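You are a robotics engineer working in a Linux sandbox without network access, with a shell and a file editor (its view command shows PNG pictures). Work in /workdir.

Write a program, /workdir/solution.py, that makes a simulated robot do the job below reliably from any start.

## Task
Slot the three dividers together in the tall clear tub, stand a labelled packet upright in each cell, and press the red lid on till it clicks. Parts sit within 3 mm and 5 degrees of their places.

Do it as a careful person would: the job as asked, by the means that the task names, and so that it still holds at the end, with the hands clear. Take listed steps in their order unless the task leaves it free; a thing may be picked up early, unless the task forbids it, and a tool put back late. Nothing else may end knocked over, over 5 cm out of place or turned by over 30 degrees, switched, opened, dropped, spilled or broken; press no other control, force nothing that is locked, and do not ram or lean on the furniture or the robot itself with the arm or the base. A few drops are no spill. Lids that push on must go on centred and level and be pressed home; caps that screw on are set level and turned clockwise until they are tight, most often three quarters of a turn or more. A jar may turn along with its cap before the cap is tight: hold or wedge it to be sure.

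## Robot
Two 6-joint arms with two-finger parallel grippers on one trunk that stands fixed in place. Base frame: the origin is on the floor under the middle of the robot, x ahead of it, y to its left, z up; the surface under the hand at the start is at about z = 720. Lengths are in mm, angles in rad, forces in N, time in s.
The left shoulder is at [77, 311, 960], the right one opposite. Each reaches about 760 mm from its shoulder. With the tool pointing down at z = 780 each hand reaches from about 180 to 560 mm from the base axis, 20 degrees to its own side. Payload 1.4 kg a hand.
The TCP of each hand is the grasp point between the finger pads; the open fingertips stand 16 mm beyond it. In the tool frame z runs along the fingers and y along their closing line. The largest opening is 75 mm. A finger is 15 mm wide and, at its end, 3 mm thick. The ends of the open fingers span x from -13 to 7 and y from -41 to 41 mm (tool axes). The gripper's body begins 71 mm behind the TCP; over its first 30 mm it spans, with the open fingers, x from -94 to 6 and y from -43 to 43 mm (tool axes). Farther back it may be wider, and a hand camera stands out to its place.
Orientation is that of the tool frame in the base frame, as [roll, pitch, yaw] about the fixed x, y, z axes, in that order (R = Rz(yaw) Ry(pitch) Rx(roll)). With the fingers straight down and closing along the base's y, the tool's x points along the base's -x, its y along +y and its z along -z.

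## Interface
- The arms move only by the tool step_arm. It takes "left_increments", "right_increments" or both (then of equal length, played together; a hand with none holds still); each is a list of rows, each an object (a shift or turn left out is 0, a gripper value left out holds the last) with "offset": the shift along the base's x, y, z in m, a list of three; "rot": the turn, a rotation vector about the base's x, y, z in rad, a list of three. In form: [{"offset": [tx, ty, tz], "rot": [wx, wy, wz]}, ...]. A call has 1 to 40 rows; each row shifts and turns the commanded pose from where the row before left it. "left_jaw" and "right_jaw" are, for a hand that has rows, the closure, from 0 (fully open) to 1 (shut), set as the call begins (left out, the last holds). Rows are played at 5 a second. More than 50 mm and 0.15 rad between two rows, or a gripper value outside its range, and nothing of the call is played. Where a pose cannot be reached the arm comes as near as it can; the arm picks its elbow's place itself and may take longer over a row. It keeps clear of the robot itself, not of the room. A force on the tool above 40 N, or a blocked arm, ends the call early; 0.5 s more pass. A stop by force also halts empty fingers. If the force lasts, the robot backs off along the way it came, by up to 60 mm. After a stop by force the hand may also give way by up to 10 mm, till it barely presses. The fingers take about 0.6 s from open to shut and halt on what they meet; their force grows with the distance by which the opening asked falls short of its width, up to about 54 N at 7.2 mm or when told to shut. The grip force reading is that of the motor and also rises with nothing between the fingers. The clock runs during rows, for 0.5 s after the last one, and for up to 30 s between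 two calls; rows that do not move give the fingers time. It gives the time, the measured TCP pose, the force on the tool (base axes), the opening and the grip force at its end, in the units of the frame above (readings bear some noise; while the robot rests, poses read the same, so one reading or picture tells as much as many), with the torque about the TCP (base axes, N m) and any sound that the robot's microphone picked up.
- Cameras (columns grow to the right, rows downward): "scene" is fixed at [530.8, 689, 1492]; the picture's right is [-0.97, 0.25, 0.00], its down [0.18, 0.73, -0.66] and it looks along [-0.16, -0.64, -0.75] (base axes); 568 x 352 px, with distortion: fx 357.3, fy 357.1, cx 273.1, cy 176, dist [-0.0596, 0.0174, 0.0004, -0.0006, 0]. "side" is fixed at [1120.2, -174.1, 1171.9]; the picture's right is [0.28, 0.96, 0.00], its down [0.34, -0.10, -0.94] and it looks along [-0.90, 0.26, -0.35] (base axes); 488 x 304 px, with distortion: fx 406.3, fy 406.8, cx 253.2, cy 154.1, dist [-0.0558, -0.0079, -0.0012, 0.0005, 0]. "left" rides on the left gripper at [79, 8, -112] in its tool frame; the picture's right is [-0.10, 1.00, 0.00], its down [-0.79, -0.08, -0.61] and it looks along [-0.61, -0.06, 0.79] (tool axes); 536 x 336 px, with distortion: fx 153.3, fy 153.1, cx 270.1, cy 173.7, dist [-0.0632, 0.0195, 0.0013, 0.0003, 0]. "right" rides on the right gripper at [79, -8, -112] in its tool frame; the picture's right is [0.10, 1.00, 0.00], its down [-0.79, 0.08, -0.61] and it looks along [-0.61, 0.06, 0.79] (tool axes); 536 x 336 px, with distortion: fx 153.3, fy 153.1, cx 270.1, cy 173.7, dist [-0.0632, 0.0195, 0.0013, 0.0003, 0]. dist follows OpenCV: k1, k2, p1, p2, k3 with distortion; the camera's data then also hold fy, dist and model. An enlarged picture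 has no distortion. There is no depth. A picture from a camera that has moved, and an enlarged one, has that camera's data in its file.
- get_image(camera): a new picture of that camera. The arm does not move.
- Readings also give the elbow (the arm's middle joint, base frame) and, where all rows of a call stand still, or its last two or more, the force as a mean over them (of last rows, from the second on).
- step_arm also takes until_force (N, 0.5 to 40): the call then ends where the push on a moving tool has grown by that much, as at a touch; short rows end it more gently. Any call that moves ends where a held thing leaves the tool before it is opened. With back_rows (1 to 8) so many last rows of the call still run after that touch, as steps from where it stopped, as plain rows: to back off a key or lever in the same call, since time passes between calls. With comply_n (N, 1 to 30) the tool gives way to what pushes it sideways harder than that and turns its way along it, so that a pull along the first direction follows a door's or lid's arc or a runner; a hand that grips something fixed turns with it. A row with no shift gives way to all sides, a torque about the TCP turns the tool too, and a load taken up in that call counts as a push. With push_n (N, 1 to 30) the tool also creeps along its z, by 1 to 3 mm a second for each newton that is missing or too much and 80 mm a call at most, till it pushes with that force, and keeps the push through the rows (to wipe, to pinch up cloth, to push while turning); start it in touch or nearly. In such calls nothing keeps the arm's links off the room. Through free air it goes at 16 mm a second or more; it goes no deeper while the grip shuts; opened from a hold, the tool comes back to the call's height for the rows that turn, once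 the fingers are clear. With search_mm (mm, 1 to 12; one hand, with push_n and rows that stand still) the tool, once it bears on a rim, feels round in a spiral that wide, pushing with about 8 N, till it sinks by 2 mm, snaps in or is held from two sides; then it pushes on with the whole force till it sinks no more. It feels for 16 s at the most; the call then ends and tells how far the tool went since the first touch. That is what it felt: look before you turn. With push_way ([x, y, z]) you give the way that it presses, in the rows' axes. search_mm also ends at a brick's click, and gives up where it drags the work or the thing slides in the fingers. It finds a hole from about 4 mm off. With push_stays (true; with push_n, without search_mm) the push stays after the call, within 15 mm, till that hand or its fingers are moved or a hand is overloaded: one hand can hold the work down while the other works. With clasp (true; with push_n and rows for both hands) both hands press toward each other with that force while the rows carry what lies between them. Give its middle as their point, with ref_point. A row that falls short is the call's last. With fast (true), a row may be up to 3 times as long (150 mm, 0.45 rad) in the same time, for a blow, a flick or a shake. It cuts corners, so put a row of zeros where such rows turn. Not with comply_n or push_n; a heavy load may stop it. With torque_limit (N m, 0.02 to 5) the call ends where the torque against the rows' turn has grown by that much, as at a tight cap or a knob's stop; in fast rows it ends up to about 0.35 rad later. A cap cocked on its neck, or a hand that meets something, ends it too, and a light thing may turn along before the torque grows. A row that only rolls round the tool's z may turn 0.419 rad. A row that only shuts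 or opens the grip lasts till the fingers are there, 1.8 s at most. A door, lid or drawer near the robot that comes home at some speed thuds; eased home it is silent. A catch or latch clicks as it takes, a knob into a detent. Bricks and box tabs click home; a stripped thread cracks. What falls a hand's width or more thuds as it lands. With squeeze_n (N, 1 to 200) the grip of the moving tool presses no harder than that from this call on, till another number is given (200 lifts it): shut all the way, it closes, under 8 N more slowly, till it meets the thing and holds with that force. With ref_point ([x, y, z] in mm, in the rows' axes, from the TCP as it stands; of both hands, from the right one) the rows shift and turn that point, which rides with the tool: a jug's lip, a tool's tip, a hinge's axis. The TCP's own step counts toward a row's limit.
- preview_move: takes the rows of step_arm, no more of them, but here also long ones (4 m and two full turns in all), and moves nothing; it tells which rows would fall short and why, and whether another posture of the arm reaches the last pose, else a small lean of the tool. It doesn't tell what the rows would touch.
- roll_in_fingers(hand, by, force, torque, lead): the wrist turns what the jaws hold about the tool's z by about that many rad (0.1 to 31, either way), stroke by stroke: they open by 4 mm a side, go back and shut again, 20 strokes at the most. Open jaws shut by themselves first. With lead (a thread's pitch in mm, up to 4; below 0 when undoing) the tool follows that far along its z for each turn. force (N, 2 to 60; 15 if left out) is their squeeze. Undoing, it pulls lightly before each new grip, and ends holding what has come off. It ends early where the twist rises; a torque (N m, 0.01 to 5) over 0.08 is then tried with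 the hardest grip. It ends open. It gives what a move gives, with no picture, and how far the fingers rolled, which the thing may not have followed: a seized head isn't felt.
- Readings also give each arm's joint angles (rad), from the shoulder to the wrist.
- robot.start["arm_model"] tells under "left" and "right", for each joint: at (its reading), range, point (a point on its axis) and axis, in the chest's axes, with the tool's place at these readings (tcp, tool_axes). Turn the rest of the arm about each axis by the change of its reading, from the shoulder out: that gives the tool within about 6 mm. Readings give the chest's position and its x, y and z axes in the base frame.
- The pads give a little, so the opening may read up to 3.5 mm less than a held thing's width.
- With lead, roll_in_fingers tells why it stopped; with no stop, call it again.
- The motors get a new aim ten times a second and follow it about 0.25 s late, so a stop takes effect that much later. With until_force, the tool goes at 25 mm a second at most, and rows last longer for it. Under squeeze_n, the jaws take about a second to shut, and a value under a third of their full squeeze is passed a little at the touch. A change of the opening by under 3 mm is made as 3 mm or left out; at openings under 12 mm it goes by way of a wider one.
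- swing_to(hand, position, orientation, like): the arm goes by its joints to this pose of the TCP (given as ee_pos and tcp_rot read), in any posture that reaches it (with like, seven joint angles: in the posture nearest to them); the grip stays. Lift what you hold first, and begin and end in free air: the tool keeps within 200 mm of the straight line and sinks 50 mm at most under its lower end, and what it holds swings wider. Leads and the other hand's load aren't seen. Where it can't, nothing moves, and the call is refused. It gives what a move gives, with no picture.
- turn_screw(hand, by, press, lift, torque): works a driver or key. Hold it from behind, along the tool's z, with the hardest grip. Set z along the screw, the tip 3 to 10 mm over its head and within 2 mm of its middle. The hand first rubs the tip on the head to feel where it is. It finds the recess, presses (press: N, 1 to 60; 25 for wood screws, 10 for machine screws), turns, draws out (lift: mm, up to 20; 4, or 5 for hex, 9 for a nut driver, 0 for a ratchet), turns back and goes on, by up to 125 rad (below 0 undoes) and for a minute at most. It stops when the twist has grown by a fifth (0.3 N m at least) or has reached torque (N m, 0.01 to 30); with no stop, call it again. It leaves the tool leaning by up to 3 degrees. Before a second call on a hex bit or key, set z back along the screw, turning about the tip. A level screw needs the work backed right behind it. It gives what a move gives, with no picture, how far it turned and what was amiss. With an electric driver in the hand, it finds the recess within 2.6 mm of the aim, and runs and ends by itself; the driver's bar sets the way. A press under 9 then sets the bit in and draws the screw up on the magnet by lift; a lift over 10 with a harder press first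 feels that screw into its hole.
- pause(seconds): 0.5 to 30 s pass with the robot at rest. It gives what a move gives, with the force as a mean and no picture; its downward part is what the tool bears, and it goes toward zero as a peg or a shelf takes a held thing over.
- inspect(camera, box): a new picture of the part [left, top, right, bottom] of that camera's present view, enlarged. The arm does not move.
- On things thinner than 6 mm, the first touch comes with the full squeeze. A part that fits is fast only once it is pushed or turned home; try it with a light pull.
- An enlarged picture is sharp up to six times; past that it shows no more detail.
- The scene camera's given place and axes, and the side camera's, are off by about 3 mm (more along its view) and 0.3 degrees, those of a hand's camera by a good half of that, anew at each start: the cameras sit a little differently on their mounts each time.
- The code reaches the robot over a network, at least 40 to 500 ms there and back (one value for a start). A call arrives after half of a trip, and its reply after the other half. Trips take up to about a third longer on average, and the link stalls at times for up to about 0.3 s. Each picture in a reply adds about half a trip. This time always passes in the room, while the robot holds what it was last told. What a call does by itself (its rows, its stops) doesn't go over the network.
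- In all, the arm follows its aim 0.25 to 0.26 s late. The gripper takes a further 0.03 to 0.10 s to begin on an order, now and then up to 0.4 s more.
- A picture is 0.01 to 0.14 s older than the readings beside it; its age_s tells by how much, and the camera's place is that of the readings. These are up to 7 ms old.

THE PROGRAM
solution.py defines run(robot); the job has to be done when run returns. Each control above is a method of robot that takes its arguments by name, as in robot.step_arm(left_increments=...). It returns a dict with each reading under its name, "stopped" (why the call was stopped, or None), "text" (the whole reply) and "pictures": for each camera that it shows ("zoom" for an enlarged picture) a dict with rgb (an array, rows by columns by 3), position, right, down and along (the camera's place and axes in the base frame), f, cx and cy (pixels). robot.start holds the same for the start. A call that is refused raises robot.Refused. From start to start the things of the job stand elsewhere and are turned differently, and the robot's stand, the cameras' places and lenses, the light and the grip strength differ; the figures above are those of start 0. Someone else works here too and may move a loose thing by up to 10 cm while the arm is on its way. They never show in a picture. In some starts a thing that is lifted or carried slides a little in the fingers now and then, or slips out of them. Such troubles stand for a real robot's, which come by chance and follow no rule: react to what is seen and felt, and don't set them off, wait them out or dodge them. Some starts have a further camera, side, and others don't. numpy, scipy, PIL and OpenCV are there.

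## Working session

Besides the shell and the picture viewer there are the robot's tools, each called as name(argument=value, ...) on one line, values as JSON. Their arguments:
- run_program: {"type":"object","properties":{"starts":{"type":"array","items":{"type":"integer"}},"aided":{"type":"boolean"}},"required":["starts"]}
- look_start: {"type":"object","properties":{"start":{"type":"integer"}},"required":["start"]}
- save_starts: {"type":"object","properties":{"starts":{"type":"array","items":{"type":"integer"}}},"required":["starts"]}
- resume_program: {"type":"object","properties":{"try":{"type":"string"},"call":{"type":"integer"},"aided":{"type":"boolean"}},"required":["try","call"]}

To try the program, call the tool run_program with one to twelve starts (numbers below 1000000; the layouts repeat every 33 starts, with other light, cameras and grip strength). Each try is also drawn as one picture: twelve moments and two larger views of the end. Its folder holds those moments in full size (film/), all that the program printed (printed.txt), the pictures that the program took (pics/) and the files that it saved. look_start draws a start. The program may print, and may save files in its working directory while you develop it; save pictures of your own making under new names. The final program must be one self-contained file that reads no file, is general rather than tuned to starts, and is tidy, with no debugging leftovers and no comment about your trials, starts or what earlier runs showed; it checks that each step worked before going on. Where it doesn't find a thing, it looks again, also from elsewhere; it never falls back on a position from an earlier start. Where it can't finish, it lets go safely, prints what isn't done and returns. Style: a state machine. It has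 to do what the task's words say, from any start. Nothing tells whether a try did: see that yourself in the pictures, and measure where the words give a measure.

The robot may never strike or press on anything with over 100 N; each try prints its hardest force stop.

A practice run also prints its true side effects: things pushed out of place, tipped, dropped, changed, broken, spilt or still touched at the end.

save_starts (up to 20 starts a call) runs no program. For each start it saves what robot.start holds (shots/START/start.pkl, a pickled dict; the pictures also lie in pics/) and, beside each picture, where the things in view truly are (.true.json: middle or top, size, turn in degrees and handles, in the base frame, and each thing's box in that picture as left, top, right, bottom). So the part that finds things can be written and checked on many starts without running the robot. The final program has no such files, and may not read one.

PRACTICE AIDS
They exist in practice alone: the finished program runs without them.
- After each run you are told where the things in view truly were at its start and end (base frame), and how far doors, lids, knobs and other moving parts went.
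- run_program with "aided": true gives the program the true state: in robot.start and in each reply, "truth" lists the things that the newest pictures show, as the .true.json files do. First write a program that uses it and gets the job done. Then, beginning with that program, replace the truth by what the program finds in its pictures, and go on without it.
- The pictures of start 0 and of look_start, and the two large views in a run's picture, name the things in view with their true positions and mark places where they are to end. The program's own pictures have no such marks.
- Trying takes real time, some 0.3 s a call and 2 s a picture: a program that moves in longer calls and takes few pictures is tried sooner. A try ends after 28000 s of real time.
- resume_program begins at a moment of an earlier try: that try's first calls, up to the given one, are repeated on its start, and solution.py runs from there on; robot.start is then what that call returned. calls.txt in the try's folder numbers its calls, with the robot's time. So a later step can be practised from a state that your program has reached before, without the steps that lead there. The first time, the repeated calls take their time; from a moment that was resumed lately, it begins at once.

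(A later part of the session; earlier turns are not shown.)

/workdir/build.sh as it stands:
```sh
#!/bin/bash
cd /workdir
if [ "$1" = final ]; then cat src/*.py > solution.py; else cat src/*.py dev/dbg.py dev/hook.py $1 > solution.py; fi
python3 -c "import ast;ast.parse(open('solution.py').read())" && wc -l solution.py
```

```bash
cd /workdir; python3 truth.py 041; python3 tl.py runs/041_start103 1.8; ./build.sh final; cp solution.py old/final_c.py; awk 'length>120{print FILENAME": "FNR}' solution.py; grep -n -i -E "truth|pickle|open\(|imwrite|start [0-9]|trial|debug|TODO" solution.py; python3 -m pyflakes solution.py 2>&1 | head; cat measure.py; cat src/c_vision.py src/d_kin.py
```

```text
041_start103  1.2 1.6 1.3 1.8 0.4 1.7
6 mean [0.99 0.37] std [0.45 0.79]
0 [] [ 483. -111. -176.] 
807 ['REVIEW'] [ 492. -126. -177.] 0:(-0,-0) 1:(1,-4) 2:(-0,-3) 3:(-1,-5) 4:(-3,-5) 5:(-4,-6)
898 ['INSERT'] [ 492. -126. -177.] 0:(-0,-0) 1:(1,-4) 2:(-0,-3) 3:(-1,-5) 4:(-3,-5) 5:(0,0)
946 ['WITHDRAW'] [ 492. -126. -177.] 0:(-0,-0) 1:(1,-4) 2:(-0,-3) 3:(-1,-5) 4:(1,0) 5:(0,0)
985 ['INSERT'] [ 492. -126. -177.] 0:(-0,-0) 1:(1,-4) 2:(-0,-3) 3:(0,0) 4:(1,0) 5:(0,0)
1039 ['INSERT'] [ 492. -126. -177.] 0:(-0,-0) 1:(1,-4) 2:(1,-0) 3:(0,0) 4:(1,0) 5:(0,0)
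1040 ['INSERT'] [ 492. -126. -177.] 0:(-0,-0) 1:(1,-4) 2:(-1,-0) 3:(0,0) 4:(1,0) 5:(0,0)
1087 ['INSERT'] [ 492. -126. -177.] 0:(-0,-0) 1:(-0,-1) 2:(-1,-0) 3:(0,0) 4:(1,0) 5:(0,0)
1132 ['INSERT'] [ 494. -125. -177.] 0:(1,-0) 1:(1,-0) 2:(-1,1) 3:(1,0) 4:(1,1) 5:(1,1)
1688 solution.py
python3.13: No module named pyflakes
"""rows: start | tub x y yaw | short | long | long | 6 packets | lid  (x y yaw each)"""
import sys,numpy as np,math
S=[[(0,0)]]+[[(0,19.5),(0,-19.5)]]*2+[[(x,y) for x in(-35.75,35.75) for y in(-39,0,39)]]*6+[[(0,0)]]
for l in sys.stdin:
    v=l.split();A=np.array(v[1:],float).reshape(11,3);c=A[[0,1,2,3,10],:2].mean(0)
    yaw=A[0,2]+((A[[0,1,2,3,10],2]-A[0,2]+45)%90-45).mean();a=math.radians(yaw);R=np.array([[math.cos(a),math.sin(a)],[-math.sin(a),math.cos(a)]])
    E=[min((np.hypot(*(R@(p[:2]-c)-s)),s) for s in ss) for p,ss in zip(A[1:],S)]
    print(v[0],'dividers %.1f'%max(e[0] for e in E[:3]),'packets',' '.join('%.1f'%e[0] for e in E[3:9]),'cells',len({e[1] for e in E[3:9]}),'lid %.1f'%E[9][0],'turn %.1f'%np.abs((A[1:,2]-yaw+45)%90-45).max())


# ---------------------------------------------------------------- what is believed of poses

def doubt(spread, pivot=(0, 0, 0)):
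    """Covariance of a pose that may turn about pivot and shift by spread (deg, mm, in its own axes)."""
    root = np.diag(np.repeat(spread, 6 // len(spread)) * np.repeat([DEG, 1], 3))
    root[3:, :3] = np.cross(pivot, root[:3, :3]).T
    return root @ root.T


class Belief:
    """One Gaussian over the errors of all things, cameras and arms."""

    def __init__(self):
        self.mean, self.covariance, self.anchors = np.zeros(0), np.zeros((0, 0)), {}

    def extend(self, covariance):
        span = slice(len(self.mean), len(self.mean) + len(covariance))
        self.mean = np.r_[self.mean, np.zeros(len(covariance))]
        self.covariance = block_diag(self.covariance, covariance)
        return span

    def fade(self, span, keep, fresh):
        """Keeps that share of what is known of some errors, and adds fresh doubt."""
        self.mean[span] *= keep
        self.covariance[span] *= keep
        self.covariance[:, span] *= keep
        self.covariance[span, span] += fresh

    def confine(self, H, sigma):
        """Takes in that H times the errors is within about sigma of its mean."""
        shared = H @ self.covariance
        self.covariance -= shared.T @ np.linalg.solve(shared @ H.T + np.diag(np.square(sigma)), shared)

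    def save(self):
        return self.mean.copy(), self.covariance.copy(), dict(self.anchors)

    def restore(self, saved):
        self.mean, self.covariance, self.anchors = (part.copy() for part in saved)


class Frame:
    """An uncertain pose that rides on a parent frame, or on the robot's base."""

    basis = np.eye(6)

    def __init__(self, belief, T, spread, parent=None):
        self.belief, self.span = belief, belief.extend(np.zeros((6, 6)))
        self.put(T, doubt(spread), parent)

    def put(self, local, covariance, parent=None):
        self.belief.anchors[self] = parent, local
        self.belief.fade(self.span, 0, covariance)

    def loosen(self, covariance):
        self.belief.fade(self.span, 1, covariance)

    @property
    def parent(self):
        return self.belief.anchors[self][0]

    @property
    def local(self):
        return self.belief.anchors[self][1] @ untwist(self.belief.mean[self.span])

    @property
    def T(self):
        return self.parent.T @ self.local if self.parent else self.local


def motion(frame, into):
    """The matrix that turns a change of the belief into the frame's twist, in the axes of into."""
    M = np.zeros((6, len(frame.belief.mean)))
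    while frame:
        A = inv(into) @ frame.T
        spin, slide = A[:3, :3] @ frame.basis.reshape(2, 3, -1)
        M[:, frame.span] = np.r_[spin, slide + np.cross(A[:3, 3], spin.T).T]
        frame = frame.parent
    return M


# ---------------------------------------------------------------- outlines in pictures

def camera_pose(picture):
    axes = np.array([picture["right"], picture["down"], picture["along"]]).T
    return pose(Rotation.from_matrix(axes).as_matrix(), picture["position"])


class View:
    """An enlarged picture and the frame of the camera that took it."""

    def __init__(self, picture, camera):
        self.rgb, self.camera = np.asarray(picture["rgb"]), camera
        self.last = np.array(self.rgb.shape[1::-1], np.float32) - 1
        self.f, self.centre = float(picture["f"]), np.array([picture["cx"], picture["cy"]], np.float32) - 0.5
        self.cache = {}

    def pixels(self, points):
        return points[..., :2] * (self.f / np.maximum(points[..., 2:], 1)) + self.centre

    def inside(self, pixels):
        within = (pixels > 3) & (pixels < self.last - 3)
        return within[..., 0] & within[..., 1]

    def drift(self, points, directions):
        """How far the points' pixels go along the directions for a twist in the camera's frame."""
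        depth = points[:, 2:]
        push = np.c_[directions, -(directions * points[:, :2] / depth).sum(1)] * self.f / depth
        return np.c_[np.cross(points, push), push]

    def channel(self, name):
        if name not in self.cache:
            r, g, b = cv2.split(cv2.GaussianBlur(self.rgb.astype(np.float32), (0, 0), 0.7))
            self.cache[name] = {"pale": 0.45 * g + 0.55 * b, "red": r - np.maximum(g, b),
                                "yellow": np.minimum(r, g) - b}[name]
        return self.cache[name]

    def sample(self, name, pixels):
        flat = pixels.reshape(len(pixels), -1, 2).astype(np.float32)
        values = cv2.remap(self.channel(name), flat, None, cv2.INTER_LINEAR, borderMode=cv2.BORDER_REPLICATE)
        return values.reshape(pixels.shape[:-1])

    def responses(self, shape, reach):
        """For 24 directions, how clearly (of 127) the shape's channel falls that way near each pixel."""
        key = shape.channel, shape.contrast, reach
        if key in self.cache:
            return self.cache[key]
        if reach:
            disc = cv2.getStructuringElement(cv2.MORPH_ELLIPSE, (2 * reach + 1,) * 2)
            maps = [cv2.dilate(m, disc) for m in self.responses(shape, 0).view(np.uint8)]
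            maps = [cv2.blur(m, (2 * reach - 1,) * 2).view(np.int8) - cv2.blur(m, (61, 61)).view(np.int8) for m in maps]
        else:
            y, x = np.mgrid[-5:6, -5:6]
            maps = []
            for a in np.arange(12) * math.pi / 12:
                across, along = x * math.cos(a) + y * math.sin(a), y * math.cos(a) - x * math.sin(a)
                kernel = -across * np.exp(-across ** 2 / 1.6 - along ** 2 / 40)
                kernel[np.abs(kernel) < 0.15] = 0
                maps.append(cv2.filter2D(self.channel(shape.channel), -1, kernel / kernel.clip(0).sum()))
            maps = np.array(maps + [-m for m in maps])
            maps = 127 * (maps / shape.contrast).clip(0, 1) * (maps > 0.8 * maps.max(0))
        self.cache[key] = maps = np.array(maps, np.int8)
        maps[:, [0, -1]] = maps[:, :, [0, -1]] = 0
        return maps

    def score(self, shape, columns, rows, run, normal, reach):
        """How much of an outline lies near edges, beyond chance, for each of many sets of its pixels."""
        maps = self.responses(shape, reach)
        way = np.round(np.arctan2(normal[:, 1], normal[:, 0]) / (math.pi / 12)).astype(np.int32) % 24
        u, v = ((p + 0.5).clip(0, last).astype(np.int32) for p, last in zip((columns, rows), self.last))
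        return maps.take((way * maps.shape[1] + v) * maps.shape[2] + u) @ (worth(run) / 127).astype(np.float32)


CHANCE = 0.25  # the share of a wrongly placed outline that still meets edges


def worth(run):
    """How much pieces of outline count, by their length in the picture."""
    return (norm(run) / 4).clip(0, 1)


class Sighting:
    """A thing in a view. Screens are (solids, frame) that may stand in the way."""

    def __init__(self, view, thing, screens=()):
        self.view, self.thing, self.screens = view, thing, list(screens)
        self.shape, self.unhidden = thing.form, thing.form.edges
        self.length = self.matched = 0.0

    def cull(self):
        """Keeps the pieces of edge that nothing hides."""
        shape, eye, T = self.shape, self.view.camera.T[:3, 3], self.thing.T
        keep = np.ones(len(shape.edges), bool)
        for solids, frame in [(shape.opaque, self.thing)] + self.screens:
            S = inv(frame.T)
            keep &= ~hidden(solids, apply(S, eye), apply(S @ T, shape.edges[:, 0]), -0.3 if frame is self.thing else 1)
        self.unhidden = shape.edges[keep]

    def outline(self, most=None):
        """The pieces of outline in sight: place before the camera, pixel, half run and outward normal."""
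        view, T = self.view, inv(self.view.camera.T) @ self.thing.T
        facing = np.einsum("nfk,nk->nf", self.unhidden[:, 2:], self.unhidden[:, 0] - inv(T)[:3, 3])
        edges = self.unhidden[facing[:, 0] * facing[:, 1] < 0]
        middle, half, first, second = moved(T, edges[::1 + len(edges) // most] if most else edges).transpose(1, 0, 2)
        pixel = view.pixels(middle)
        run = (view.pixels(middle + half) - view.pixels(middle - half)) / 2
        normal = run[:, ::-1] * [1, -1] / (norm(run)[:, None] + 1e-9)
        normal *= np.sign(((view.pixels(middle + 0.1 * (first + second)) - pixel) * normal).sum(1))[:, None]
        keep = (middle[:, 2] > 15) & (norm(run) > 0.4)
        return middle[keep], pixel[keep], run[keep], normal[keep]

    def motion(self):
        C = self.view.camera.T
        return motion(self.thing, C) - motion(self.view.camera, C)

    def measure(self, reach):
        """Looks across the outline for edges: drift, offset (px) and weight of each piece."""
        outline = self.outline()
        place, pixel, run, normal = (part[self.view.inside(outline[1])] for part in outline)
        self.length, self.matched = worth(run).sum(), 0.0
        if not len(place):
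            return np.zeros((0, 6)), np.zeros(0), np.zeros(0)
        steps = np.arange(-math.ceil(2 * reach) - 2, math.ceil(2 * reach) + 2.1, 0.5)
        grid = (pixel[:, None, None] + steps[:, None, None] * normal[:, None, None]
                + np.linspace(-0.85, 0.85, 7)[:, None] * run[:, None, None])
        profile = self.view.sample(self.shape.channel, grid)
        falls = profile[:, :-4] - profile[:, 4:]
        fall, steps = falls.mean(2) - 0.5 * falls.std(2), steps[3:-3]
        before, here, after = fall[:, :-2], fall[:, 1:-1], fall[:, 2:]
        clear = np.where((here >= before) & (here > after), here.clip(0) / self.shape.contrast, 0) ** 2
        clear = clear / (clear + 0.3)
        best = np.arange(len(place)), (clear * np.exp(-0.5 * (steps / reach) ** 2)).argmax(1)
        bend = np.minimum(before[best] - 2 * here[best] + after[best], -1e-6)
        offset = steps[best[1]] + (0.25 * (before[best] - after[best]) / bend).clip(-0.25, 0.25)
        weight = worth(run) * clear[best]
        self.matched = weight @ np.exp(-0.5 * (offset / 1.5) ** 2)
        return self.view.drift(place, normal), offset, weight / (1 + (offset / reach) ** 2) ** 2


def support(sightings):
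    """The share of the outlines that was found on edges."""
    return sum(s.matched for s in sightings) / (sum(s.length for s in sightings) + 3)


def merit(sightings):
    return sum(s.matched - CHANCE * s.length for s in sightings)


def fit(belief, sightings, start=0.0, reaches=(6, 4, 3, 2, 1.5, 1.2)):
    """Updates the belief so that the outlines lie on edges; returns its squared surprise at that."""
    if not sightings:
        return 0.0
    prior, P = belief.mean, belief.covariance
    belief.mean = prior + start
    for s in sightings:
        s.cull()
    motions = [s.motion() for s in sightings]
    values, vectors = np.linalg.eigh(np.concatenate(motions) @ P @ np.concatenate(motions).T)
    root = P @ np.concatenate(motions).T @ (vectors[:, values > 1e-10] / np.sqrt(values[values > 1e-10]))
    for reach in reaches:
        drifts, offsets, weights = zip(*(s.measure(reach) for s in sightings))
        J = np.concatenate([d @ (M @ root) for d, M in zip(drifts, motions)])
        offset = np.concatenate([o + d @ (M @ (belief.mean - prior)) for o, d, M in zip(offsets, drifts, motions)])
        w = weight = np.concatenate(weights) / max(1.0, reach / 2) ** 2
        for _ in range(4):
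            remaining = np.linalg.inv(np.eye(J.shape[1]) + (J.T * w) @ J)
            step = remaining @ (J.T @ (w * offset))
            w = weight / (1 + ((offset - J @ step) / (0.5 * reach)) ** 2)
        belief.mean = prior + root @ step
    belief.covariance = P - root @ (np.eye(len(step)) - remaining) @ root.T
    for s in sightings:
        s.measure(reaches[-1])
    return step @ step


def guesses(belief, sightings, count=3):
    """Changes of the belief, drawn from its own spread, that bring the outlines nearest to edges."""
    values, vectors = np.linalg.eigh(belief.covariance)
    root, tests = vectors * np.sqrt(values.clip(0)), []
    for s in sightings:
        s.cull()
        place, pixel, run, normal = s.outline(90)
        if len(place):
            drift = np.stack([s.view.drift(place, np.tile(axis, (len(place), 1))) for axis in np.eye(2)], 1)
            tests.append((s, pixel, run, normal, drift @ (s.motion() @ root)))
    if not tests:
        return []
    stacked = np.concatenate([test[-1] for test in tests])
    _, strength, ways = np.linalg.svd(stacked.reshape(-1, len(root)) / math.sqrt(len(stacked)), full_matrices=False)
    ways, strength = ways[strength > 0.7], strength[strength > 0.7]
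    if norm(strength) < 2:
        return []
    random, best, scale = np.random.default_rng(0), np.zeros((1, len(ways))), 1.3
    for draws in (int(np.clip(20 * strength @ strength, 1500, 20000)), 60, 60):
        tried = (best + scale * random.normal(size=(draws, *best.shape))).reshape(-1, len(ways)).astype(np.float32)
        reach, total = int(np.clip(scale * norm(strength) / 8, 1, 3)) * 2, -0.05 * (tried ** 2).sum(1)
        for s, pixel, run, normal, drift in tests:
            moves = tried @ np.ascontiguousarray((drift @ ways.T).transpose(1, 2, 0), np.float32)
            total += s.view.score(s.shape, *(moves + pixel.T[:, None].astype(np.float32)), run, normal, reach)
        best, scale = distinct(tried[np.argsort(-total)], strength, 0.3 * scale * norm(strength), 25), scale / 2.5
    return distinct(best, strength, 4, count) @ ways @ root.T


def distinct(rows, scale, apart, count):
    """The first rows that lie that far apart."""
    kept = []
    while len(rows) and len(kept) < count:
        kept.append(rows[0])
        rows = rows[norm((rows - rows[0]) * scale) > apart]
    return np.array(kept)


def match(belief, sightings):
    """Fits the outlines from several beginnings and keeps the best fit."""
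    prior, results = belief.save(), []
    for start in [0.0, *guesses(belief, sightings)]:
        surprise = fit(belief, sightings, start)
        results.append((merit(sightings) - 0.1 * surprise, belief.mean - prior[0]))
        belief.restore(prior)
    return fit(belief, sightings, max(results, key=lambda result: result[0])[1], (2, 1.5, 1.2))


# ---------------------------------------------------------------- arm geometry

JOINTS = [0, 1, 3, 4, 5, 6]  # those of the seven readings that move
DOWN = pose(np.diag([-1.0, 1.0, -1.0]), (0, 0, 0))
TIPS = np.array([(-8.0, 0, 16), (7, 0, 16)])
HAND_MIDDLE = (-44, 0, -120)
MOST_EASE = 7 * DEG


class Linkage:
    """Forward and inverse kinematics of one arm, from the robot's own description."""

    def __init__(self, model, chest):
        self.zero = np.array(model["at"])[JOINTS]
        self.low, self.high = np.array(model["range"])[JOINTS].T
        self.points = p = np.array(model["point"])[JOINTS] + chest
        self.axes = np.array(model["axis"])[JOINTS]
        self.axes /= norm(self.axes)[:, None]
        self.tool = pose(Rotation.from_matrix(np.array(model["tool_axes"]).T).as_matrix(), model["tcp"] + chest)
        self.sense = round(self.axes[0, 2])
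        self.base = np.r_[p[0, :2], p[1, 2]]
        self.shoulder, self.upper, self.fore = norm(p[1] - self.base), norm(p[2] - p[1]), norm(p[3] - p[2])
        self.straight = self.zero[2] - math.acos((p[2] - p[1]) @ (p[3] - p[2]) / (self.upper * self.fore))
        wrist = p[4] + self.axes[4] * ((p[5] - p[4]) @ self.axes[4])
        self.neck, self.wrist = norm(wrist - p[3]), apply(inv(self.tool), wrist)
        self.low[2] = self.straight + 0.28

    def forward(self, q):
        """The tool's pose, and each joint's axis and a point on it."""
        T, axes, points = np.eye(4), [], []
        for axis, point, angle in zip(self.axes, self.points, q - self.zero):
            axes.append(T[:3, :3] @ axis)
            points.append(apply(T, point))
            R = rot(axis * angle)
            T = T @ pose(R, point - R @ point)
        return T @ self.tool, np.array(axes), np.array(points)

    def inverse(self, T):
        """Joint angles for poses (..., 4, 4); out of reach, the elbow comes out bent backward."""
        x, z = T[..., :3, 0], T[..., :3, 2]
        w = T[..., :3, :3] @ self.wrist + T[..., :3, 3] - self.base
        bearing = np.arctan2(w[..., 1], w[..., 0])
        c, s = np.cos(bearing), np.sin(bearing)
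        dip = np.arctan2(z[..., 0] * c + z[..., 1] * s, z[..., 2]) % (2 * math.pi)
        out, up = norm(w[..., :2]) - self.shoulder - self.neck * np.sin(dip), w[..., 2] - self.neck * np.cos(dip)
        cosine = (out ** 2 + up ** 2 - self.upper ** 2 - self.fore ** 2) / (2 * self.upper * self.fore)
        bend = np.arccos(np.clip(cosine, -1, 1))
        lift = np.arctan2(out, up) - np.arctan2(self.fore * np.sin(bend), self.upper + self.fore * np.cos(bend))
        elbow = bend + self.straight
        sway = math.pi / 2 - self.sense * np.arcsin(np.clip(z[..., 1] * c - z[..., 0] * s, -1, 1))
        inward = np.stack([c * np.cos(dip), s * np.cos(dip), -np.sin(dip)], -1)
        roll = self.sense * np.arctan2((np.cross(inward, x) * z).sum(-1), (inward * x).sum(-1))
        return np.stack([self.sense * bearing, lift, elbow - np.maximum(cosine - 1, 0), dip - lift - elbow,
                         sway, roll], -1)

    def leaned(self, tools, pivots, angle):
        """Tool poses tipped toward the shoulder about points below them, which shortens the reach."""
        out = pivots - self.base
        axis = np.stack([out[..., 1], -out[..., 0], 0 * out[..., 2]], -1) / norm(out[..., :2])[..., None]
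        T = np.tile(np.eye(4), axis.shape[:-1] + (1, 1))
        T[..., :3, :3] = Rotation.from_rotvec(angle * axis.reshape(-1, 3)).as_matrix().reshape(T[..., :3, :3].shape)
        T[..., :3, 3] = pivots - (T[..., :3, :3] @ pivots[..., None])[..., 0]
        return T @ tools


def read_pose(reply, side):
    return pose(Rotation.from_euler("xyz", reply[side + "_tcp_rot"]).as_matrix(), reply[side + "_ee_pos"])


def line(start, end, stride, swing):
    """Poses from start (left out) to end, at most stride mm and swing rad apart."""
    travel, angle = end[:3, 3] - start[:3, 3], rotvec(end[:3, :3] @ start[:3, :3].T)
    n = max(1, math.ceil(norm(travel) / stride), math.ceil(norm(angle) / swing))
    return np.array([pose(rot(angle * k / n) @ start[:3, :3], start[:3, 3] + travel * k / n) for k in range(1, n + 1)])


@lru_cache(None)
def gripper(opening):
    """The hand's solids in the tool frame; the last two are its camera and that camera's stalk."""
    sections = [(16, -8, 3), (0, -22, 7), (-22, -40, 13.5), (-36, -55, 20), (-48, -93, 25), (-58, -93, 25)]
    fingers = [Solid([(x, s * (opening / 2 + y), z) for z, back, thick in part for x in (back, 7) for y in (0, thick)])
               for s in (-1, 1) for part in (sections[:4], sections[3:])]
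    return fingers + [box((-94, 7), (-45, 45), (-85, -58)), box((-74, -14), (-30, 30), (-200, -85)),
                      box((-14, 80), (-14, 14), (-127, -117)), box((75, 103), (-22, 22), (-138, -106))]
```

run_program(starts=[247,248,249,250,251,252,253,254,255,256,257])

```text
start 247: the program ran to its end; ended at 907 s after 578 calls; force stops 0; side effects: none; picture: runs/042_start247/film.png
truly, at the start (base frame, mm): tall clear tub middle [480.0, -172.0, 770.0], turned -87.0 degrees; short divider middle [423.0, 0.0, 766.0], turned -6.0 degrees; long divider middle [426.0, 28.0, 766.0], turned -6.0 degrees; long divider middle [420.0, -28.0, 766.0], turned -6.0 degrees; yellow label packet middle [360.0, -110.0, 764.0], turned -99.0 degrees; yellow label packet middle [407.0, -387.0, 764.0], turned -93.0 degrees; yellow label packet middle [609.0, -38.0, 767.0], turned -61.0 degrees; yellow label packet middle [480.0, -353.0, 764.0], turned -116.0 degrees; yellow label packet middle [374.0, -241.0, 764.0], turned 103.0 degrees; yellow label packet middle [534.0, -381.0, 764.0], turned 88.0 degrees; red tub lid middle [477.0, 174.0, 736.0], turned -170.0 degrees; divider rest middle [423.0, 0.0, 734.0], turned -96.0 degrees; small zip bag middle [630.0, 92.0, 722.0]; small zip bag middle [634.0, -19.0, 722.0]; small zip bag middle [635.0, 202.0, 722.0]
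truly, at the end (base frame, mm): tall clear tub middle [477.0, -172.0, 770.0], turned -86.0 degrees; short divider middle [477.0, -172.0, 756.0], turned 4.0 degrees; long divider middle [496.0, -170.0, 756.0], turned 94.0 degrees; long divider middle [458.0, -174.0, 756.0], turned -86.0 degrees; yellow label packet middle [480.0, -207.0, 768.0], turned -86.0 degrees; yellow label packet middle [442.0, -210.0, 768.0], turned -86.0 degrees; yellow label packet middle [474.0, -135.0, 768.0], turned -86.0 degrees; yellow label packet middle [519.0, -205.0, 768.0], turned -86.0 degrees; yellow label packet middle [436.0, -137.0, 768.0], turned 94.0 degrees; yellow label packet middle [515.0, -133.0, 768.0], turned -85.0 degrees; red tub lid middle [477.0, -172.0, 827.0], turned 94.0 degrees
truly, parts that move: kitchen scale tare button slides from 0 (shut) to 2 (open) mm: -0 at the start, -0 to -0 on the way, -0 at the end
Done: three dividers and six packets are in the tub, and the lid has clicked home.

start 248: the program ran to its end; ended at 806 s after 612 calls; force stops 0; side effects: none; picture: runs/042_start248/film.png
truly, at the start (base frame, mm): tall clear tub middle [520.0, -92.0, 770.0], turned -93.0 degrees; short divider middle [415.0, 55.0, 766.0], turned -3.0 degrees; long divider middle [417.0, 83.0, 766.0], turned -3.0 degrees; long divider middle [414.0, 27.0, 766.0], turned -3.0 degrees; yellow label packet middle [462.0, -346.0, 764.0], turned 163.0 degrees; yellow label packet middle [380.0, -90.0, 764.0], turned -18.0 degrees; yellow label packet middle [413.0, -290.0, 764.0], turned 176.0 degrees; yellow label packet middle [386.0, -171.0, 764.0], turned -40.0 degrees; yellow label packet middle [504.0, -216.0, 764.0],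 turned -61.0 degrees; yellow label packet middle [562.0, -309.0, 764.0], turned 89.0 degrees; red tub lid middle [507.0, 247.0, 736.0], turned 100.0 degrees; divider rest middle [415.0, 55.0, 734.0], turned -93.0 degrees; small zip bag middle [630.0, 142.0, 722.0]; small zip bag middle [632.0, 32.0, 722.0]; small zip bag middle [635.0, 252.0, 722.0]; flour scoop middle [650.0, -230.0, 736.0], turned -86.0 degrees
truly, at the end (base frame, mm): tall clear tub middle [512.0, -76.0, 770.0], turned -180.0 degrees; short divider middle [512.0, -76.0, 756.0], turned 90.0 degrees; long divider middle [512.0, -57.0, 756.0], turned 0.0 degrees; long divider middle [512.0, -96.0, 756.0], turned 0.0 degrees; yellow label packet middle [549.0, -37.0, 768.0], turned 179.0 degrees; yellow label packet middle [476.0, -37.0, 768.0], turned 0.0 degrees; yellow label packet middle [548.0, -76.0, 768.0], turned -180.0 degrees; yellow label packet middle [478.0, -76.0, 768.0], turned 0.0 degrees; yellow label packet middle [548.0, -116.0, 768.0], turned 0.0 degrees; yellow label packet middle [476.0, -115.0, 768.0], turned -180.0 degrees; red tub lid middle [512.0, -76.0, 827.0], turned -180.0 degrees; divider rest middle [416.0, 56.0, 734.0], turned -93.0 degrees
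truly, parts that move: kitchen scale tare button slides from 0 (shut) to 2 (open) mm: -0 at the start, -0 to -0 on the way, -0 at the end
Done: three dividers and six packets are in the tub, and the lid has clicked home.

start 249: the program ran to its end; ended at 750 s after 557 calls; force stops 0; side effects: none; picture: runs/042_start249/film.png
truly, at the start (base frame, mm): tall clear tub middle [467.0, -73.0, 770.0], turned -106.0 degrees; short divider middle [505.0, 97.0, 766.0], turned 36.0 degrees; long divider middle [489.0, 120.0, 766.0], turned 36.0 degrees; long divider middle [521.0, 74.0, 766.0], turned 36.0 degrees; yellow label packet middle [366.0, -225.0, 764.0], turned 50.0 degrees; yellow label packet middle [380.0, -311.0, 764.0], turned -177.0 degrees; yellow label packet middle [454.0, -312.0, 764.0], turned -1.0 degrees; yellow label packet middle [321.0, -18.0, 764.0], turned -156.0 degrees; yellow label packet middle [505.0, -217.0, 764.0], turned 42.0 degrees; yellow label packet middle [324.0, -147.0, 764.0], turned -131.0 degrees; red tub lid middle [414.0, 303.0, 736.0], turned -163.0 degrees; flour scoop middle [600.0, -230.0, 736.0], turned -86.0 degrees; divider rest middle [505.0, 97.0, 734.0], turned -54.0 degrees; small zip bag middle [582.0, 32.0, 722.0]; kitchen scale tare button middle [674.0, -115.0, 739.0], slid to -0.0 (shut 0.0, open 2.0); small zip bag middle [585.0, 252.0, 722.0]
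truly, at the end (base frame, mm): tall clear tub middle [465.0, -73.0, 770.0], turned -106.0 degrees; short divider middle [465.0, -72.0, 756.0], turned -16.0 degrees; long divider middle [484.0, -77.0, 756.0], turned 74.0 degrees; long divider middle [446.0, -67.0, 756.0], turned 74.0 degrees; yellow label packet middle [513.0, -49.0, 768.0], turned 75.0 degrees; yellow label packet middle [454.0, -108.0, 768.0], turned -106.0 degrees; yellow label packet middle [492.0, -118.0, 768.0], turned 75.0 degrees; yellow label packet middle [475.0, -38.0, 768.0], turned -105.0 degrees; yellow label packet middle [417.0, -96.0, 768.0], turned 74.0 degrees; yellow label packet middle [436.0, -29.0, 768.0], turned -105.0 degrees; red tub lid middle [465.0, -73.0, 827.0], turned 74.0 degrees; small zip bag middle [585.0, 252.0, 722.0]; flour scoop middle [600.0, -230.0, 736.0], turned -86.0 degrees; divider rest middle [505.0, 97.0, 736.0], turned -54.0 degrees
truly, parts that move: kitchen scale tare button slides from 0 (shut) to 2 (open) mm: -0 at the start, -0 to -0 on the way, -0 at the end
Done: three dividers and six packets are in the tub, and the lid has clicked home.

start 250: the program ran to its end; ended at 1011 s after 608 calls; force stops 0; side effects: none; picture: runs/042_start250/film.png
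truly, at the start (base frame, mm): tall clear tub middle [516.0, -189.0, 770.0], turned 103.0 degrees; short divider middle [509.0, -38.0, 766.0], turned 3.0 degrees; long divider middle [507.0, -10.0, 766.0], turned 3.0 degrees; long divider middle [510.0, -66.0, 766.0], turned 3.0 degrees; yellow label packet middle [373.0, -293.0, 764.0], turned 5.0 degrees; yellow label packet middle [390.0, -154.0, 764.0], turned -21.0 degrees; yellow label packet middle [433.0, -357.0, 764.0], turned -173.0 degrees; yellow label packet middle [403.0, -431.0, 764.0], turned -65.0 degrees; yellow label packet middle [573.0, -359.0, 764.0], turned 94.0 degrees; yellow label packet middle [521.0, -347.0, 764.0], turned -69.0 degrees; red tub lid middle [514.0, 118.0, 737.0], turned -71.0 degrees
truly, at the end (base frame, mm): tall clear tub middle [514.0, -189.0, 770.0], turned 104.0 degrees; short divider middle [514.0, -188.0, 756.0], turned 14.0 degrees; long divider middle [495.0, -193.0, 756.0], turned 104.0 degrees; long divider middle [534.0, -183.0, 756.0], turned 104.0 degrees; yellow label packet middle [467.0, -164.0, 768.0], turned 103.0 degrees; yellow label packet middle [507.0, -154.0, 768.0], turned 104.0 degrees; yellow label packet middle [485.0, -233.0, 768.0], turned 104.0 degrees; yellow label packet middle [545.0, -147.0, 768.0], turned -76.0 degrees; yellow label packet middle [561.0, -214.0, 768.0], turned 104.0 degrees; yellow label packet middle [522.0, -225.0, 768.0], turned -76.0 degrees; red tub lid middle [514.0, -189.0, 827.0], turned -76.0 degrees
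truly, parts that move: kitchen scale tare button slides from 0 (shut) to 2 (open) mm: -0 at the start, -0 to -0 on the way, -0 at the end
Done: three dividers and six packets are in the tub, and the lid has clicked home.

start 251: the program ran to its end; ended at 972 s after 582 calls; force stops 0; side effects: none; picture: runs/042_start251/film.png
truly, at the start (base frame, mm): tall clear tub middle [450.0, -55.0, 770.0], turned -87.0 degrees; short divider middle [527.0, 119.0, 766.0], turned -34.0 degrees; long divider middle [542.0, 143.0, 766.0], turned -34.0 degrees; long divider middle [511.0, 96.0, 766.0], turned -34.0 degrees; yellow label packet middle [334.0, -194.0, 764.0], turned 84.0 degrees; yellow label packet middle [321.0, -120.0, 764.0], turned 0.0 degrees; yellow label packet middle [413.0, -206.0, 764.0], turned -121.0 degrees; yellow label packet middle [523.0, -201.0, 764.0], turned -72.0 degrees; yellow label packet middle [314.0, 42.0, 764.0], turned 125.0 degrees; yellow label packet middle [467.0, -288.0, 764.0], turned 68.0 degrees; red tub lid middle [422.0, 304.0, 736.0], turned 6.0 degrees; divider rest middle [527.0, 119.0, 734.0], turned -124.0 degrees; flour scoop middle [600.0, -180.0, 736.0], turned -86.0 degrees; small zip bag middle [580.0, 192.0, 722.0]; small zip bag middle [582.0, 82.0, 722.0]; small zip bag middle [585.0, 302.0, 722.0]
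truly, at the end (base frame, mm): tall clear tub middle [444.0, -47.0, 770.0], turned -88.0 degrees; short divider middle [444.0, -47.0, 756.0], turned 2.0 degrees; long divider middle [463.0, -46.0, 756.0], turned -88.0 degrees; long divider middle [425.0, -48.0, 756.0], turned -88.0 degrees; yellow label packet middle [405.0, -15.0, 768.0], turned 93.0 degrees; yellow label packet middle [446.0, -83.0, 768.0], turned 92.0 degrees; yellow label packet middle [443.0, -12.0, 768.0], turned -87.0 degrees; yellow label packet middle [482.0, -9.0, 768.0], turned 93.0 degrees; yellow label packet middle [484.0, -82.0, 768.0], turned 92.0 degrees; yellow label packet middle [407.0, -84.0, 768.0], turned 92.0 degrees; red tub lid middle [444.0, -47.0, 827.0], turned -88.0 degrees; small zip bag middle [585.0, 302.0, 722.0]; divider rest middle [529.0, 119.0, 737.0], turned -124.0 degrees; small zip bag middle [581.0, 192.0, 722.0]
truly, parts that move: kitchen scale tare button slides from 0 (shut) to 2 (open) mm: -0 at the start, -0 to -0 on the way, -0 at the end
Done: three dividers and six packets are in the tub, and the lid has clicked home.

start 252: the program ran to its end; ended at 1063 s after 556 calls; force stops 0; side effects: none; picture: runs/042_start252/film.png
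truly, at the start (base frame, mm): tall clear tub middle [397.0, -93.0, 770.0], turned -99.0 degrees; short divider middle [456.0, 49.0, 766.0], turned 6.0 degrees; long divider middle [453.0, 77.0, 766.0], turned 6.0 degrees; long divider middle [459.0, 21.0, 766.0], turned 6.0 degrees; yellow label packet middle [442.0, -284.0, 764.0], turned 21.0 degrees; yellow label packet middle [269.0, -193.0, 764.0], turned -117.0 degrees; yellow label packet middle [298.0, -288.0, 764.0], turned -24.0 degrees; yellow label packet middle [485.0, -353.0, 764.0], turned 174.0 degrees; yellow label packet middle [348.0, -209.0, 764.0], turned 1.0 degrees; yellow label packet middle [260.0, -8.0, 764.0], turned -86.0 degrees; red tub lid middle [391.0, 246.0, 736.0], turned 166.0 degrees; flour scoop middle [550.0, -230.0, 736.0], turned -86.0 degrees; small zip bag middle [535.0, 252.0, 722.0]; clear tub middle [601.0, 539.0, 747.0], turned -90.0 degrees; kitchen scale tare button middle [624.0, -115.0, 739.0], slid to -0.0 (shut 0.0, open 2.0)
truly, at the end (base frame, mm): tall clear tub middle [395.0, -94.0, 770.0], turned -99.0 degrees; short divider middle [395.0, -93.0, 756.0], turned -9.0 degrees; long divider middle [376.0, -91.0, 756.0], turned -99.0 degrees; long divider middle [414.0, -96.0, 756.0], turned 81.0 degrees; yellow label packet middle [439.0, -65.0, 768.0], turned 81.0 degrees; yellow label packet middle [362.0, -53.0, 768.0], turned -99.0 degrees; yellow label packet middle [428.0, -134.0, 768.0], turned 81.0 degrees; yellow label packet middle [351.0, -122.0, 768.0], turned -99.0 degrees; yellow label packet middle [390.0, -128.0, 768.0], turned 81.0 degrees; yellow label packet middle [402.0, -60.0, 768.0], turned -99.0 degrees; red tub lid middle [395.0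, -94.0, 827.0], turned 81.0 degrees; small zip bag middle [535.0, 252.0, 722.0]; flour scoop middle [550.0, -230.0, 736.0], turned -86.0 degrees; small zip bag middle [530.0, 142.0, 722.0]
truly, parts that move: kitchen scale tare button slides from 0 (shut) to 2 (open) mm: -0 at the start, -0 to -0 on the way, -0 at the end
Done: three dividers and six packets are in the tub, and the lid has clicked home.

start 253: the program ran to its end; ended at 916 s after 621 calls; force stops 0; side effects: none; picture: runs/042_start253/film.png
truly, at the start (base frame, mm): tall clear tub middle [366.0, -73.0, 770.0], turned -9.0 degrees; short divider middle [469.0, 67.0, 766.0], turned -12.0 degrees; long divider middle [475.0, 95.0, 766.0], turned -12.0 degrees; long divider middle [463.0, 40.0, 766.0], turned -12.0 degrees; yellow label packet middle [382.0, -244.0, 764.0], turned -108.0 degrees; yellow label packet middle [315.0, -201.0, 764.0], turned -92.0 degrees; yellow label packet middle [556.0, -89.0, 764.0], turned -89.0 degrees; yellow label packet middle [343.0, -321.0, 764.0], turned 131.0 degrees; yellow label packet middle [476.0, -265.0, 764.0], turned -166.0 degrees; yellow label packet middle [471.0, -342.0, 764.0], turned 86.0 degrees; red tub lid middle [485.0, 280.0, 737.0], turned -68.0 degrees; divider rest middle [469.0, 67.0, 734.0], turned -102.0 degrees; small zip bag middle [580.0, 142.0, 722.0]; small zip bag middle [582.0, 32.0, 722.0]; small zip bag middle [592.0, 249.0, 722.0]; flour scoop middle [600.0, -230.0, 736.0], turned -86.0 degrees
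truly, at the end (base frame, mm): tall clear tub middle [366.0, -73.0, 770.0], turned -8.0 degrees; short divider middle [365.0, -73.0, 756.0], turned -98.0 degrees; long divider middle [368.0, -54.0, 756.0], turned -8.0 degrees; long divider middle [363.0, -93.0, 756.0], turned -8.0 degrees; yellow label packet middle [401.0, -79.0, 768.0], turned 171.0 degrees; yellow label packet middle [395.0, -118.0, 768.0], turned 171.0 degrees; yellow label packet middle [329.0, -69.0, 768.0], turned -8.0 degrees; yellow label packet middle [324.0, -107.0, 768.0], turned 172.0 degrees; yellow label packet middle [335.0, -30.0, 768.0], turned 172.0 degrees; yellow label packet middle [407.0, -40.0, 768.0], turned 171.0 degrees; red tub lid middle [366.0, -73.0, 827.0], turned -8.0 degrees; small zip bag middle [591.0, 248.0, 722.0]; flour scoop middle [600.0, -230.0, 736.0], turned -86.0 degrees
truly, parts that move: kitchen scale tare button slides from 0 (shut) to 2 (open) mm: -0 at the start, -0 to -0 on the way, -0 at the end
Done: three dividers and six packets are in the tub, and the lid has clicked home.

start 254: the program ran to its end; ended at 1019 s after 600 calls; force stops 0; side effects: none; picture: runs/042_start254/film.png
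truly, at the start (base frame, mm): tall clear tub middle [515.0, -189.0, 770.0], turned -99.0 degrees; short divider middle [476.0, -49.0, 766.0], turned -3.0 degrees; long divider middle [478.0, -21.0, 766.0], turned -3.0 degrees; long divider middle [475.0, -77.0, 766.0], turned -3.0 degrees; yellow label packet middle [396.0, -315.0, 764.0], turned -28.0 degrees; yellow label packet middle [414.0, -414.0, 764.0], turned -135.0 degrees; yellow label packet middle [396.0, -150.0, 764.0], turned 159.0 degrees; yellow label packet middle [495.0, -409.0, 764.0], turned 47.0 degrees; yellow label packet middle [606.0, -417.0, 764.0], turned 92.0 degrees; yellow label packet middle [597.0, -333.0, 764.0], turned -8.0 degrees; red tub lid middle [556.0, 140.0, 737.0], turned 144.0 degrees
truly, at the end (base frame, mm): tall clear tub middle [508.0, -189.0, 770.0], turned -99.0 degrees; short divider middle [508.0, -189.0, 756.0], turned -9.0 degrees; long divider middle [528.0, -192.0, 756.0], turned 81.0 degrees; long divider middle [488.0, -186.0, 756.0], turned 81.0 degrees; yellow label packet middle [474.0, -149.0, 768.0], turned 81.0 degrees; yellow label packet middle [463.0, -218.0, 768.0], turned -99.0 degrees; yellow label packet middle [503.0, -225.0, 768.0], turned -98.0 degrees; yellow label packet middle [516.0, -154.0, 768.0], turned 81.0 degrees; yellow label packet middle [541.0, -230.0, 768.0], turned -98.0 degrees; yellow label packet middle [553.0, -160.0, 768.0], turned 81.0 degrees; red tub lid middle [508.0, -189.0, 827.0], turned -99.0 degrees
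truly, parts that move: kitchen scale tare button slides from 0 (shut) to 2 (open) mm: -0 at the start, -0 to -0 on the way, -0 at the end
Done: three dividers and six packets are in the tub, and the lid has clicked home.

start 255: the program ran to its end; ended at 895 s after 538 calls; force stops 0; side effects: none; picture: runs/042_start255/film.png
truly, at the start (base frame, mm): tall clear tub middle [411.0, -79.0, 770.0], turned -90.0 degrees; short divider middle [403.0, 127.0, 766.0], turned -2.0 degrees; long divider middle [404.0, 155.0, 766.0], turned -2.0 degrees; long divider middle [402.0, 99.0, 766.0], turned -2.0 degrees; yellow label packet middle [292.0, 8.0, 764.0], turned -36.0 degrees; yellow label packet middle [342.0, -279.0, 764.0], turned -49.0 degrees; yellow label packet middle [559.0, -16.0, 764.0], turned 147.0 degrees; yellow label packet middle [296.0, -118.0, 764.0], turned 159.0 degrees; yellow label packet middle [464.0, -304.0, 764.0], turned 172.0 degrees; yellow label packet middle [469.0, -193.0, 764.0], turned 177.0 degrees; red tub lid middle [460.0, 270.0, 736.0], turned 169.0 degrees; divider rest middle [403.0, 127.0, 734.0], turned -92.0 degrees; flour scoop middle [600.0, -180.0, 736.0], turned -86.0 degrees; small zip bag middle [580.0, 192.0, 722.0]; small zip bag middle [582.0, 82.0, 722.0]; small zip bag middle [585.0, 302.0, 722.0]
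truly, at the end (base frame, mm): tall clear tub middle [409.0, -78.0, 770.0], turned -90.0 degrees; short divider middle [409.0, -78.0, 756.0], turned 0.0 degrees; long divider middle [389.0, -78.0, 756.0], turned -90.0 degrees; long divider middle [428.0, -79.0, 756.0], turned -90.0 degrees; yellow label packet middle [370.0, -41.0, 768.0], turned -90.0 degrees; yellow label packet middle [408.0, -114.0, 768.0], turned 90.0 degrees; yellow label packet middle [409.0, -43.0, 768.0], turned 89.0 degrees; yellow label packet middle [448.0, -44.0, 768.0], turned -90.0 degrees; yellow label packet middle [448.0, -114.0, 768.0], turned -91.0 degrees; yellow label packet middle [369.0, -114.0, 768.0], turned -90.0 degrees; red tub lid middle [409.0, -78.0, 827.0], turned 90.0 degrees; divider rest middle [403.0, 128.0, 734.0], turned -92.0 degrees; small zip bag middle [585.0, 302.0, 722.0]
truly, parts that move: kitchen scale tare button slides from 0 (shut) to 2 (open) mm: -0 at the start, -0 to -0 on the way, -0 at the end
Done: three dividers and six packets are in the tub, and the lid has clicked home.

start 256: the program ran to its end; ended at 787 s after 604 calls; force stops 0; side effects: none; picture: runs/042_start256/film.png
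truly, at the start (base frame, mm): tall clear tub middle [478.0, 25.0, 770.0], turned -93.0 degrees; short divider middle [398.0, 157.0, 766.0], turned -1.0 degrees; long divider middle [399.0, 185.0, 766.0], turned -1.0 degrees; long divider middle [398.0, 129.0, 766.0], turned -1.0 degrees; yellow label packet middle [368.0, 48.0, 764.0], turned 44.0 degrees; yellow label packet middle [479.0, -135.0, 764.0], turned 57.0 degrees; yellow label packet middle [601.0, 22.0, 764.0], turned 57.0 degrees; yellow label packet middle [449.0, -211.0, 764.0], turned 20.0 degrees; yellow label packet middle [537.0, 163.0, 764.0], turned -115.0 degrees; yellow label packet middle [556.0, -160.0, 764.0], turned 119.0 degrees; red tub lid middle [477.0, 401.0, 736.0], turned -174.0 degrees; divider rest middle [398.0, 157.0, 734.0], turned -91.0 degrees
truly, at the end (base frame, mm): tall clear tub middle [476.0, 26.0, 770.0], turned -93.0 degrees; short divider middle [476.0, 26.0, 756.0], turned -3.0 degrees; long divider middle [457.0, 27.0, 756.0], turned -93.0 degrees; long divider middle [494.0, 25.0, 756.0], turned -93.0 degrees; yellow label packet middle [478.0, 61.0, 768.0], turned -92.0 degrees; yellow label packet middle [438.0, 63.0, 768.0], turned 87.0 degrees; yellow label packet middle [513.0, -13.0, 768.0], turned 87.0 degrees; yellow label packet middle [435.0, -6.0, 768.0], turned 87.0 degrees; yellow label packet middle [517.0, 59.0, 768.0], turned 88.0 degrees; yellow label packet middle [473.0, -8.0, 768.0], turned -93.0 degrees; red tub lid middle [476.0, 26.0, 827.0], turned 87.0 degrees; divider rest middle [398.0, 156.0, 734.0], turned -91.0 degrees
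truly, parts that move: kitchen scale tare button slides from 0 (shut) to 2 (open) mm: -0 at the start, -0 to -0 on the way, -0 at the end
Done: three dividers and six packets are in the tub, and the lid has clicked home.

start 257: the program ran to its end; ended at 933 s after 672 calls; force stops 0; side effects: none; picture: runs/042_start257/film.png
truly, at the start (base frame, mm): tall clear tub middle [506.0, -65.0, 770.0], turned -99.0 degrees; short divider middle [466.0, 111.0, 766.0], turned 2.0 degrees; long divider middle [465.0, 139.0, 766.0], turned 2.0 degrees; long divider middle [467.0, 83.0, 766.0], turned 2.0 degrees; yellow label packet middle [538.0, -201.0, 764.0], turned -143.0 degrees; yellow label packet middle [354.0, -210.0, 764.0], turned -96.0 degrees; yellow label packet middle [428.0, -214.0, 764.0], turned -49.0 degrees; yellow label packet middle [474.0, -322.0, 764.0], turned 71.0 degrees; yellow label packet middle [378.0, -32.0, 764.0], turned -2.0 degrees; yellow label packet middle [576.0, -308.0, 764.0], turned -80.0 degrees; red tub lid middle [529.0, 309.0, 736.0], turned 164.0 degrees; divider rest middle [466.0, 111.0, 734.0], turned -88.0 degrees; small zip bag middle [630.0, 142.0, 722.0]; small zip bag middle [632.0, 32.0, 722.0]; small zip bag middle [635.0, 252.0, 722.0]
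truly, at the end (base frame, mm): tall clear tub middle [503.0, -64.0, 770.0], turned -98.0 degrees; short divider middle [503.0, -64.0, 756.0], turned -7.0 degrees; long divider middle [483.0, -61.0, 756.0], turned -98.0 degrees; long divider middle [522.0, -66.0, 756.0], turned 82.0 degrees; yellow label packet middle [509.0, -27.0, 768.0], turned -97.0 degrees; yellow label packet middle [459.0, -92.0, 768.0], turned -98.0 degrees; yellow label packet middle [469.0, -23.0, 768.0], turned 83.0 degrees; yellow label packet middle [537.0, -104.0, 768.0], turned 82.0 degrees; yellow label packet middle [498.0, -98.0, 768.0], turned 82.0 degrees; yellow label packet middle [547.0, -32.0, 768.0], turned 83.0 degrees; red tub lid middle [503.0, -64.0, 827.0], turned 82.0 degrees; divider rest middle [466.0, 110.0, 734.0], turned -88.0 degrees
truly, parts that move: kitchen scale tare button slides from 0 (shut) to 2 (open) mm: -0 at the start, -0 to -0 on the way, -0 at the end
Done: three dividers and six packets are in the tub, and the lid has clicked home.
```

```bash
cd /workdir; cat > res042.txt <<'EOF'
247 477 -172 -86 477 -172 4 496 -170 94 458 -174 -86 480 -207 -86 442 -210 -86 474 -135 -86 519 -205 -86 436 -137 94 515 -133 -85 477 -172 94
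248 512 -76 -180 512 -76 90 512 -57 0 512 -96 0 549 -37 179 476 -37 0 548 -76 -180 478 -76 0 548 -116 0 476 -115 -180 512 -76 -180
249 465 -73 -106 465 -72 -16 484 -77 74 446 -67 74 513 -49 75 454 -108 -106 492 -118 75 475 -38 -105 417 -96 74 436 -29 -105 465 -73 74
250 514 -189 104 514 -188 14 495 -193 104 534 -183 104 467 -164 103 507 -154 104 485 -233 104 545 -147 -76 561 -214 104 522 -225 -76 514 -189 -76
251 444 -47 -88 444 -47 2 463 -46 -88 425 -48 -88 405 -15 93 446 -83 92 443 -12 -87 482 -9 93 484 -82 92 407 -84 92 444 -47 -88
252 395 -94 -99 395 -93 -9 376 -91 -99 414 -96 81 439 -65 81 362 -53 -99 428 -134 81 351 -122 -99 390 -128 81 402 -60 -99 395 -94 81
253 366 -73 -8 365 -73 -98 368 -54 -8 363 -93 -8 401 -79 171 395 -118 171 329 -69 -8 324 -107 172 335 -30 172 407 -40 171 366 -73 -8
254 508 -189 -99 508 -189 -9 528 -192 81 488 -186 81 474 -149 81 463 -218 -99 503 -225 -98 516 -154 81 541 -230 -98 553 -160 81 508 -189 -99
255 409 -78 -90 409 -78 0 389 -78 -90 428 -79 -90 370 -41 -90 408 -114 90 409 -43 89 448 -44 -90 448 -114 -91 369 -114 -90 409 -78 90
256 476 26 -93 476 26 -3 457 27 -93 494 25 -93 478 61 -92 438 63 87 513 -13 87 435 -6 87 517 59 88 473 -8 -93 476 26 87
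257 503 -64 -98 503 -64 -7 483 -61 -98 522 -66 82 509 -27 -97 459 -92 -98 469 -23 83 537 -104 82 498 -98 82 547 -32 83 503 -64 82
EOF
python3 measure.py < res042.txt; ls runs/042_start257; head -5 runs/042_start257/calls.txt; grep -il -E "stopped|left the tool|thud" runs/042_*/calls.txt
```

```text
247 dividers 0.8 packets 0.8 1.5 1.4 0.6 2.1 1.7 cells 6 lid 0.0 turn 1.0
248 dividers 0.3 packets 1.3 0.3 0.3 1.8 0.8 0.3 cells 6 lid 0.2 turn 1.0
249 dividers 0.8 packets 0.7 1.7 0.8 0.2 0.7 2.2 cells 6 lid 0.6 turn 1.0
250 dividers 1.1 packets 1.1 1.5 0.5 3.2 0.5 2.1 cells 6 lid 0.6 turn 1.0
251 dividers 0.6 packets 2.7 0.8 0.8 1.0 0.7 0.7 cells 6 lid 0.0 turn 1.0
252 dividers 0.7 packets 0.6 0.8 1.0 0.8 1.1 2.2 cells 6 lid 0.4 turn 0.0
253 dividers 0.6 packets 0.8 1.3 1.4 0.8 0.7 0.7 cells 6 lid 0.4 turn 1.0
254 dividers 0.7 packets 1.8 0.9 0.9 2.4 0.4 0.9 cells 6 lid 0.0 turn 1.0
255 dividers 0.9 packets 1.5 0.8 0.6 1.6 0.2 0.8 cells 6 lid 0.3 turn 1.0
256 dividers 1.3 packets 0.8 1.0 1.3 1.7 0.8 1.9 cells 6 lid 0.2 turn 1.0
257 dividers 0.5 packets 1.9 2.0 0.1 0.7 1.2 1.8 cells 6 lid 0.3 turn 0.8
calls.txt
film
film.png
pics
printed.txt
solution.py
1 4.6 s step_arm
2 5.5 s step_arm
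3 13.1 s step_arm
4 14.0 s step_arm
5 14.1 s inspect
```

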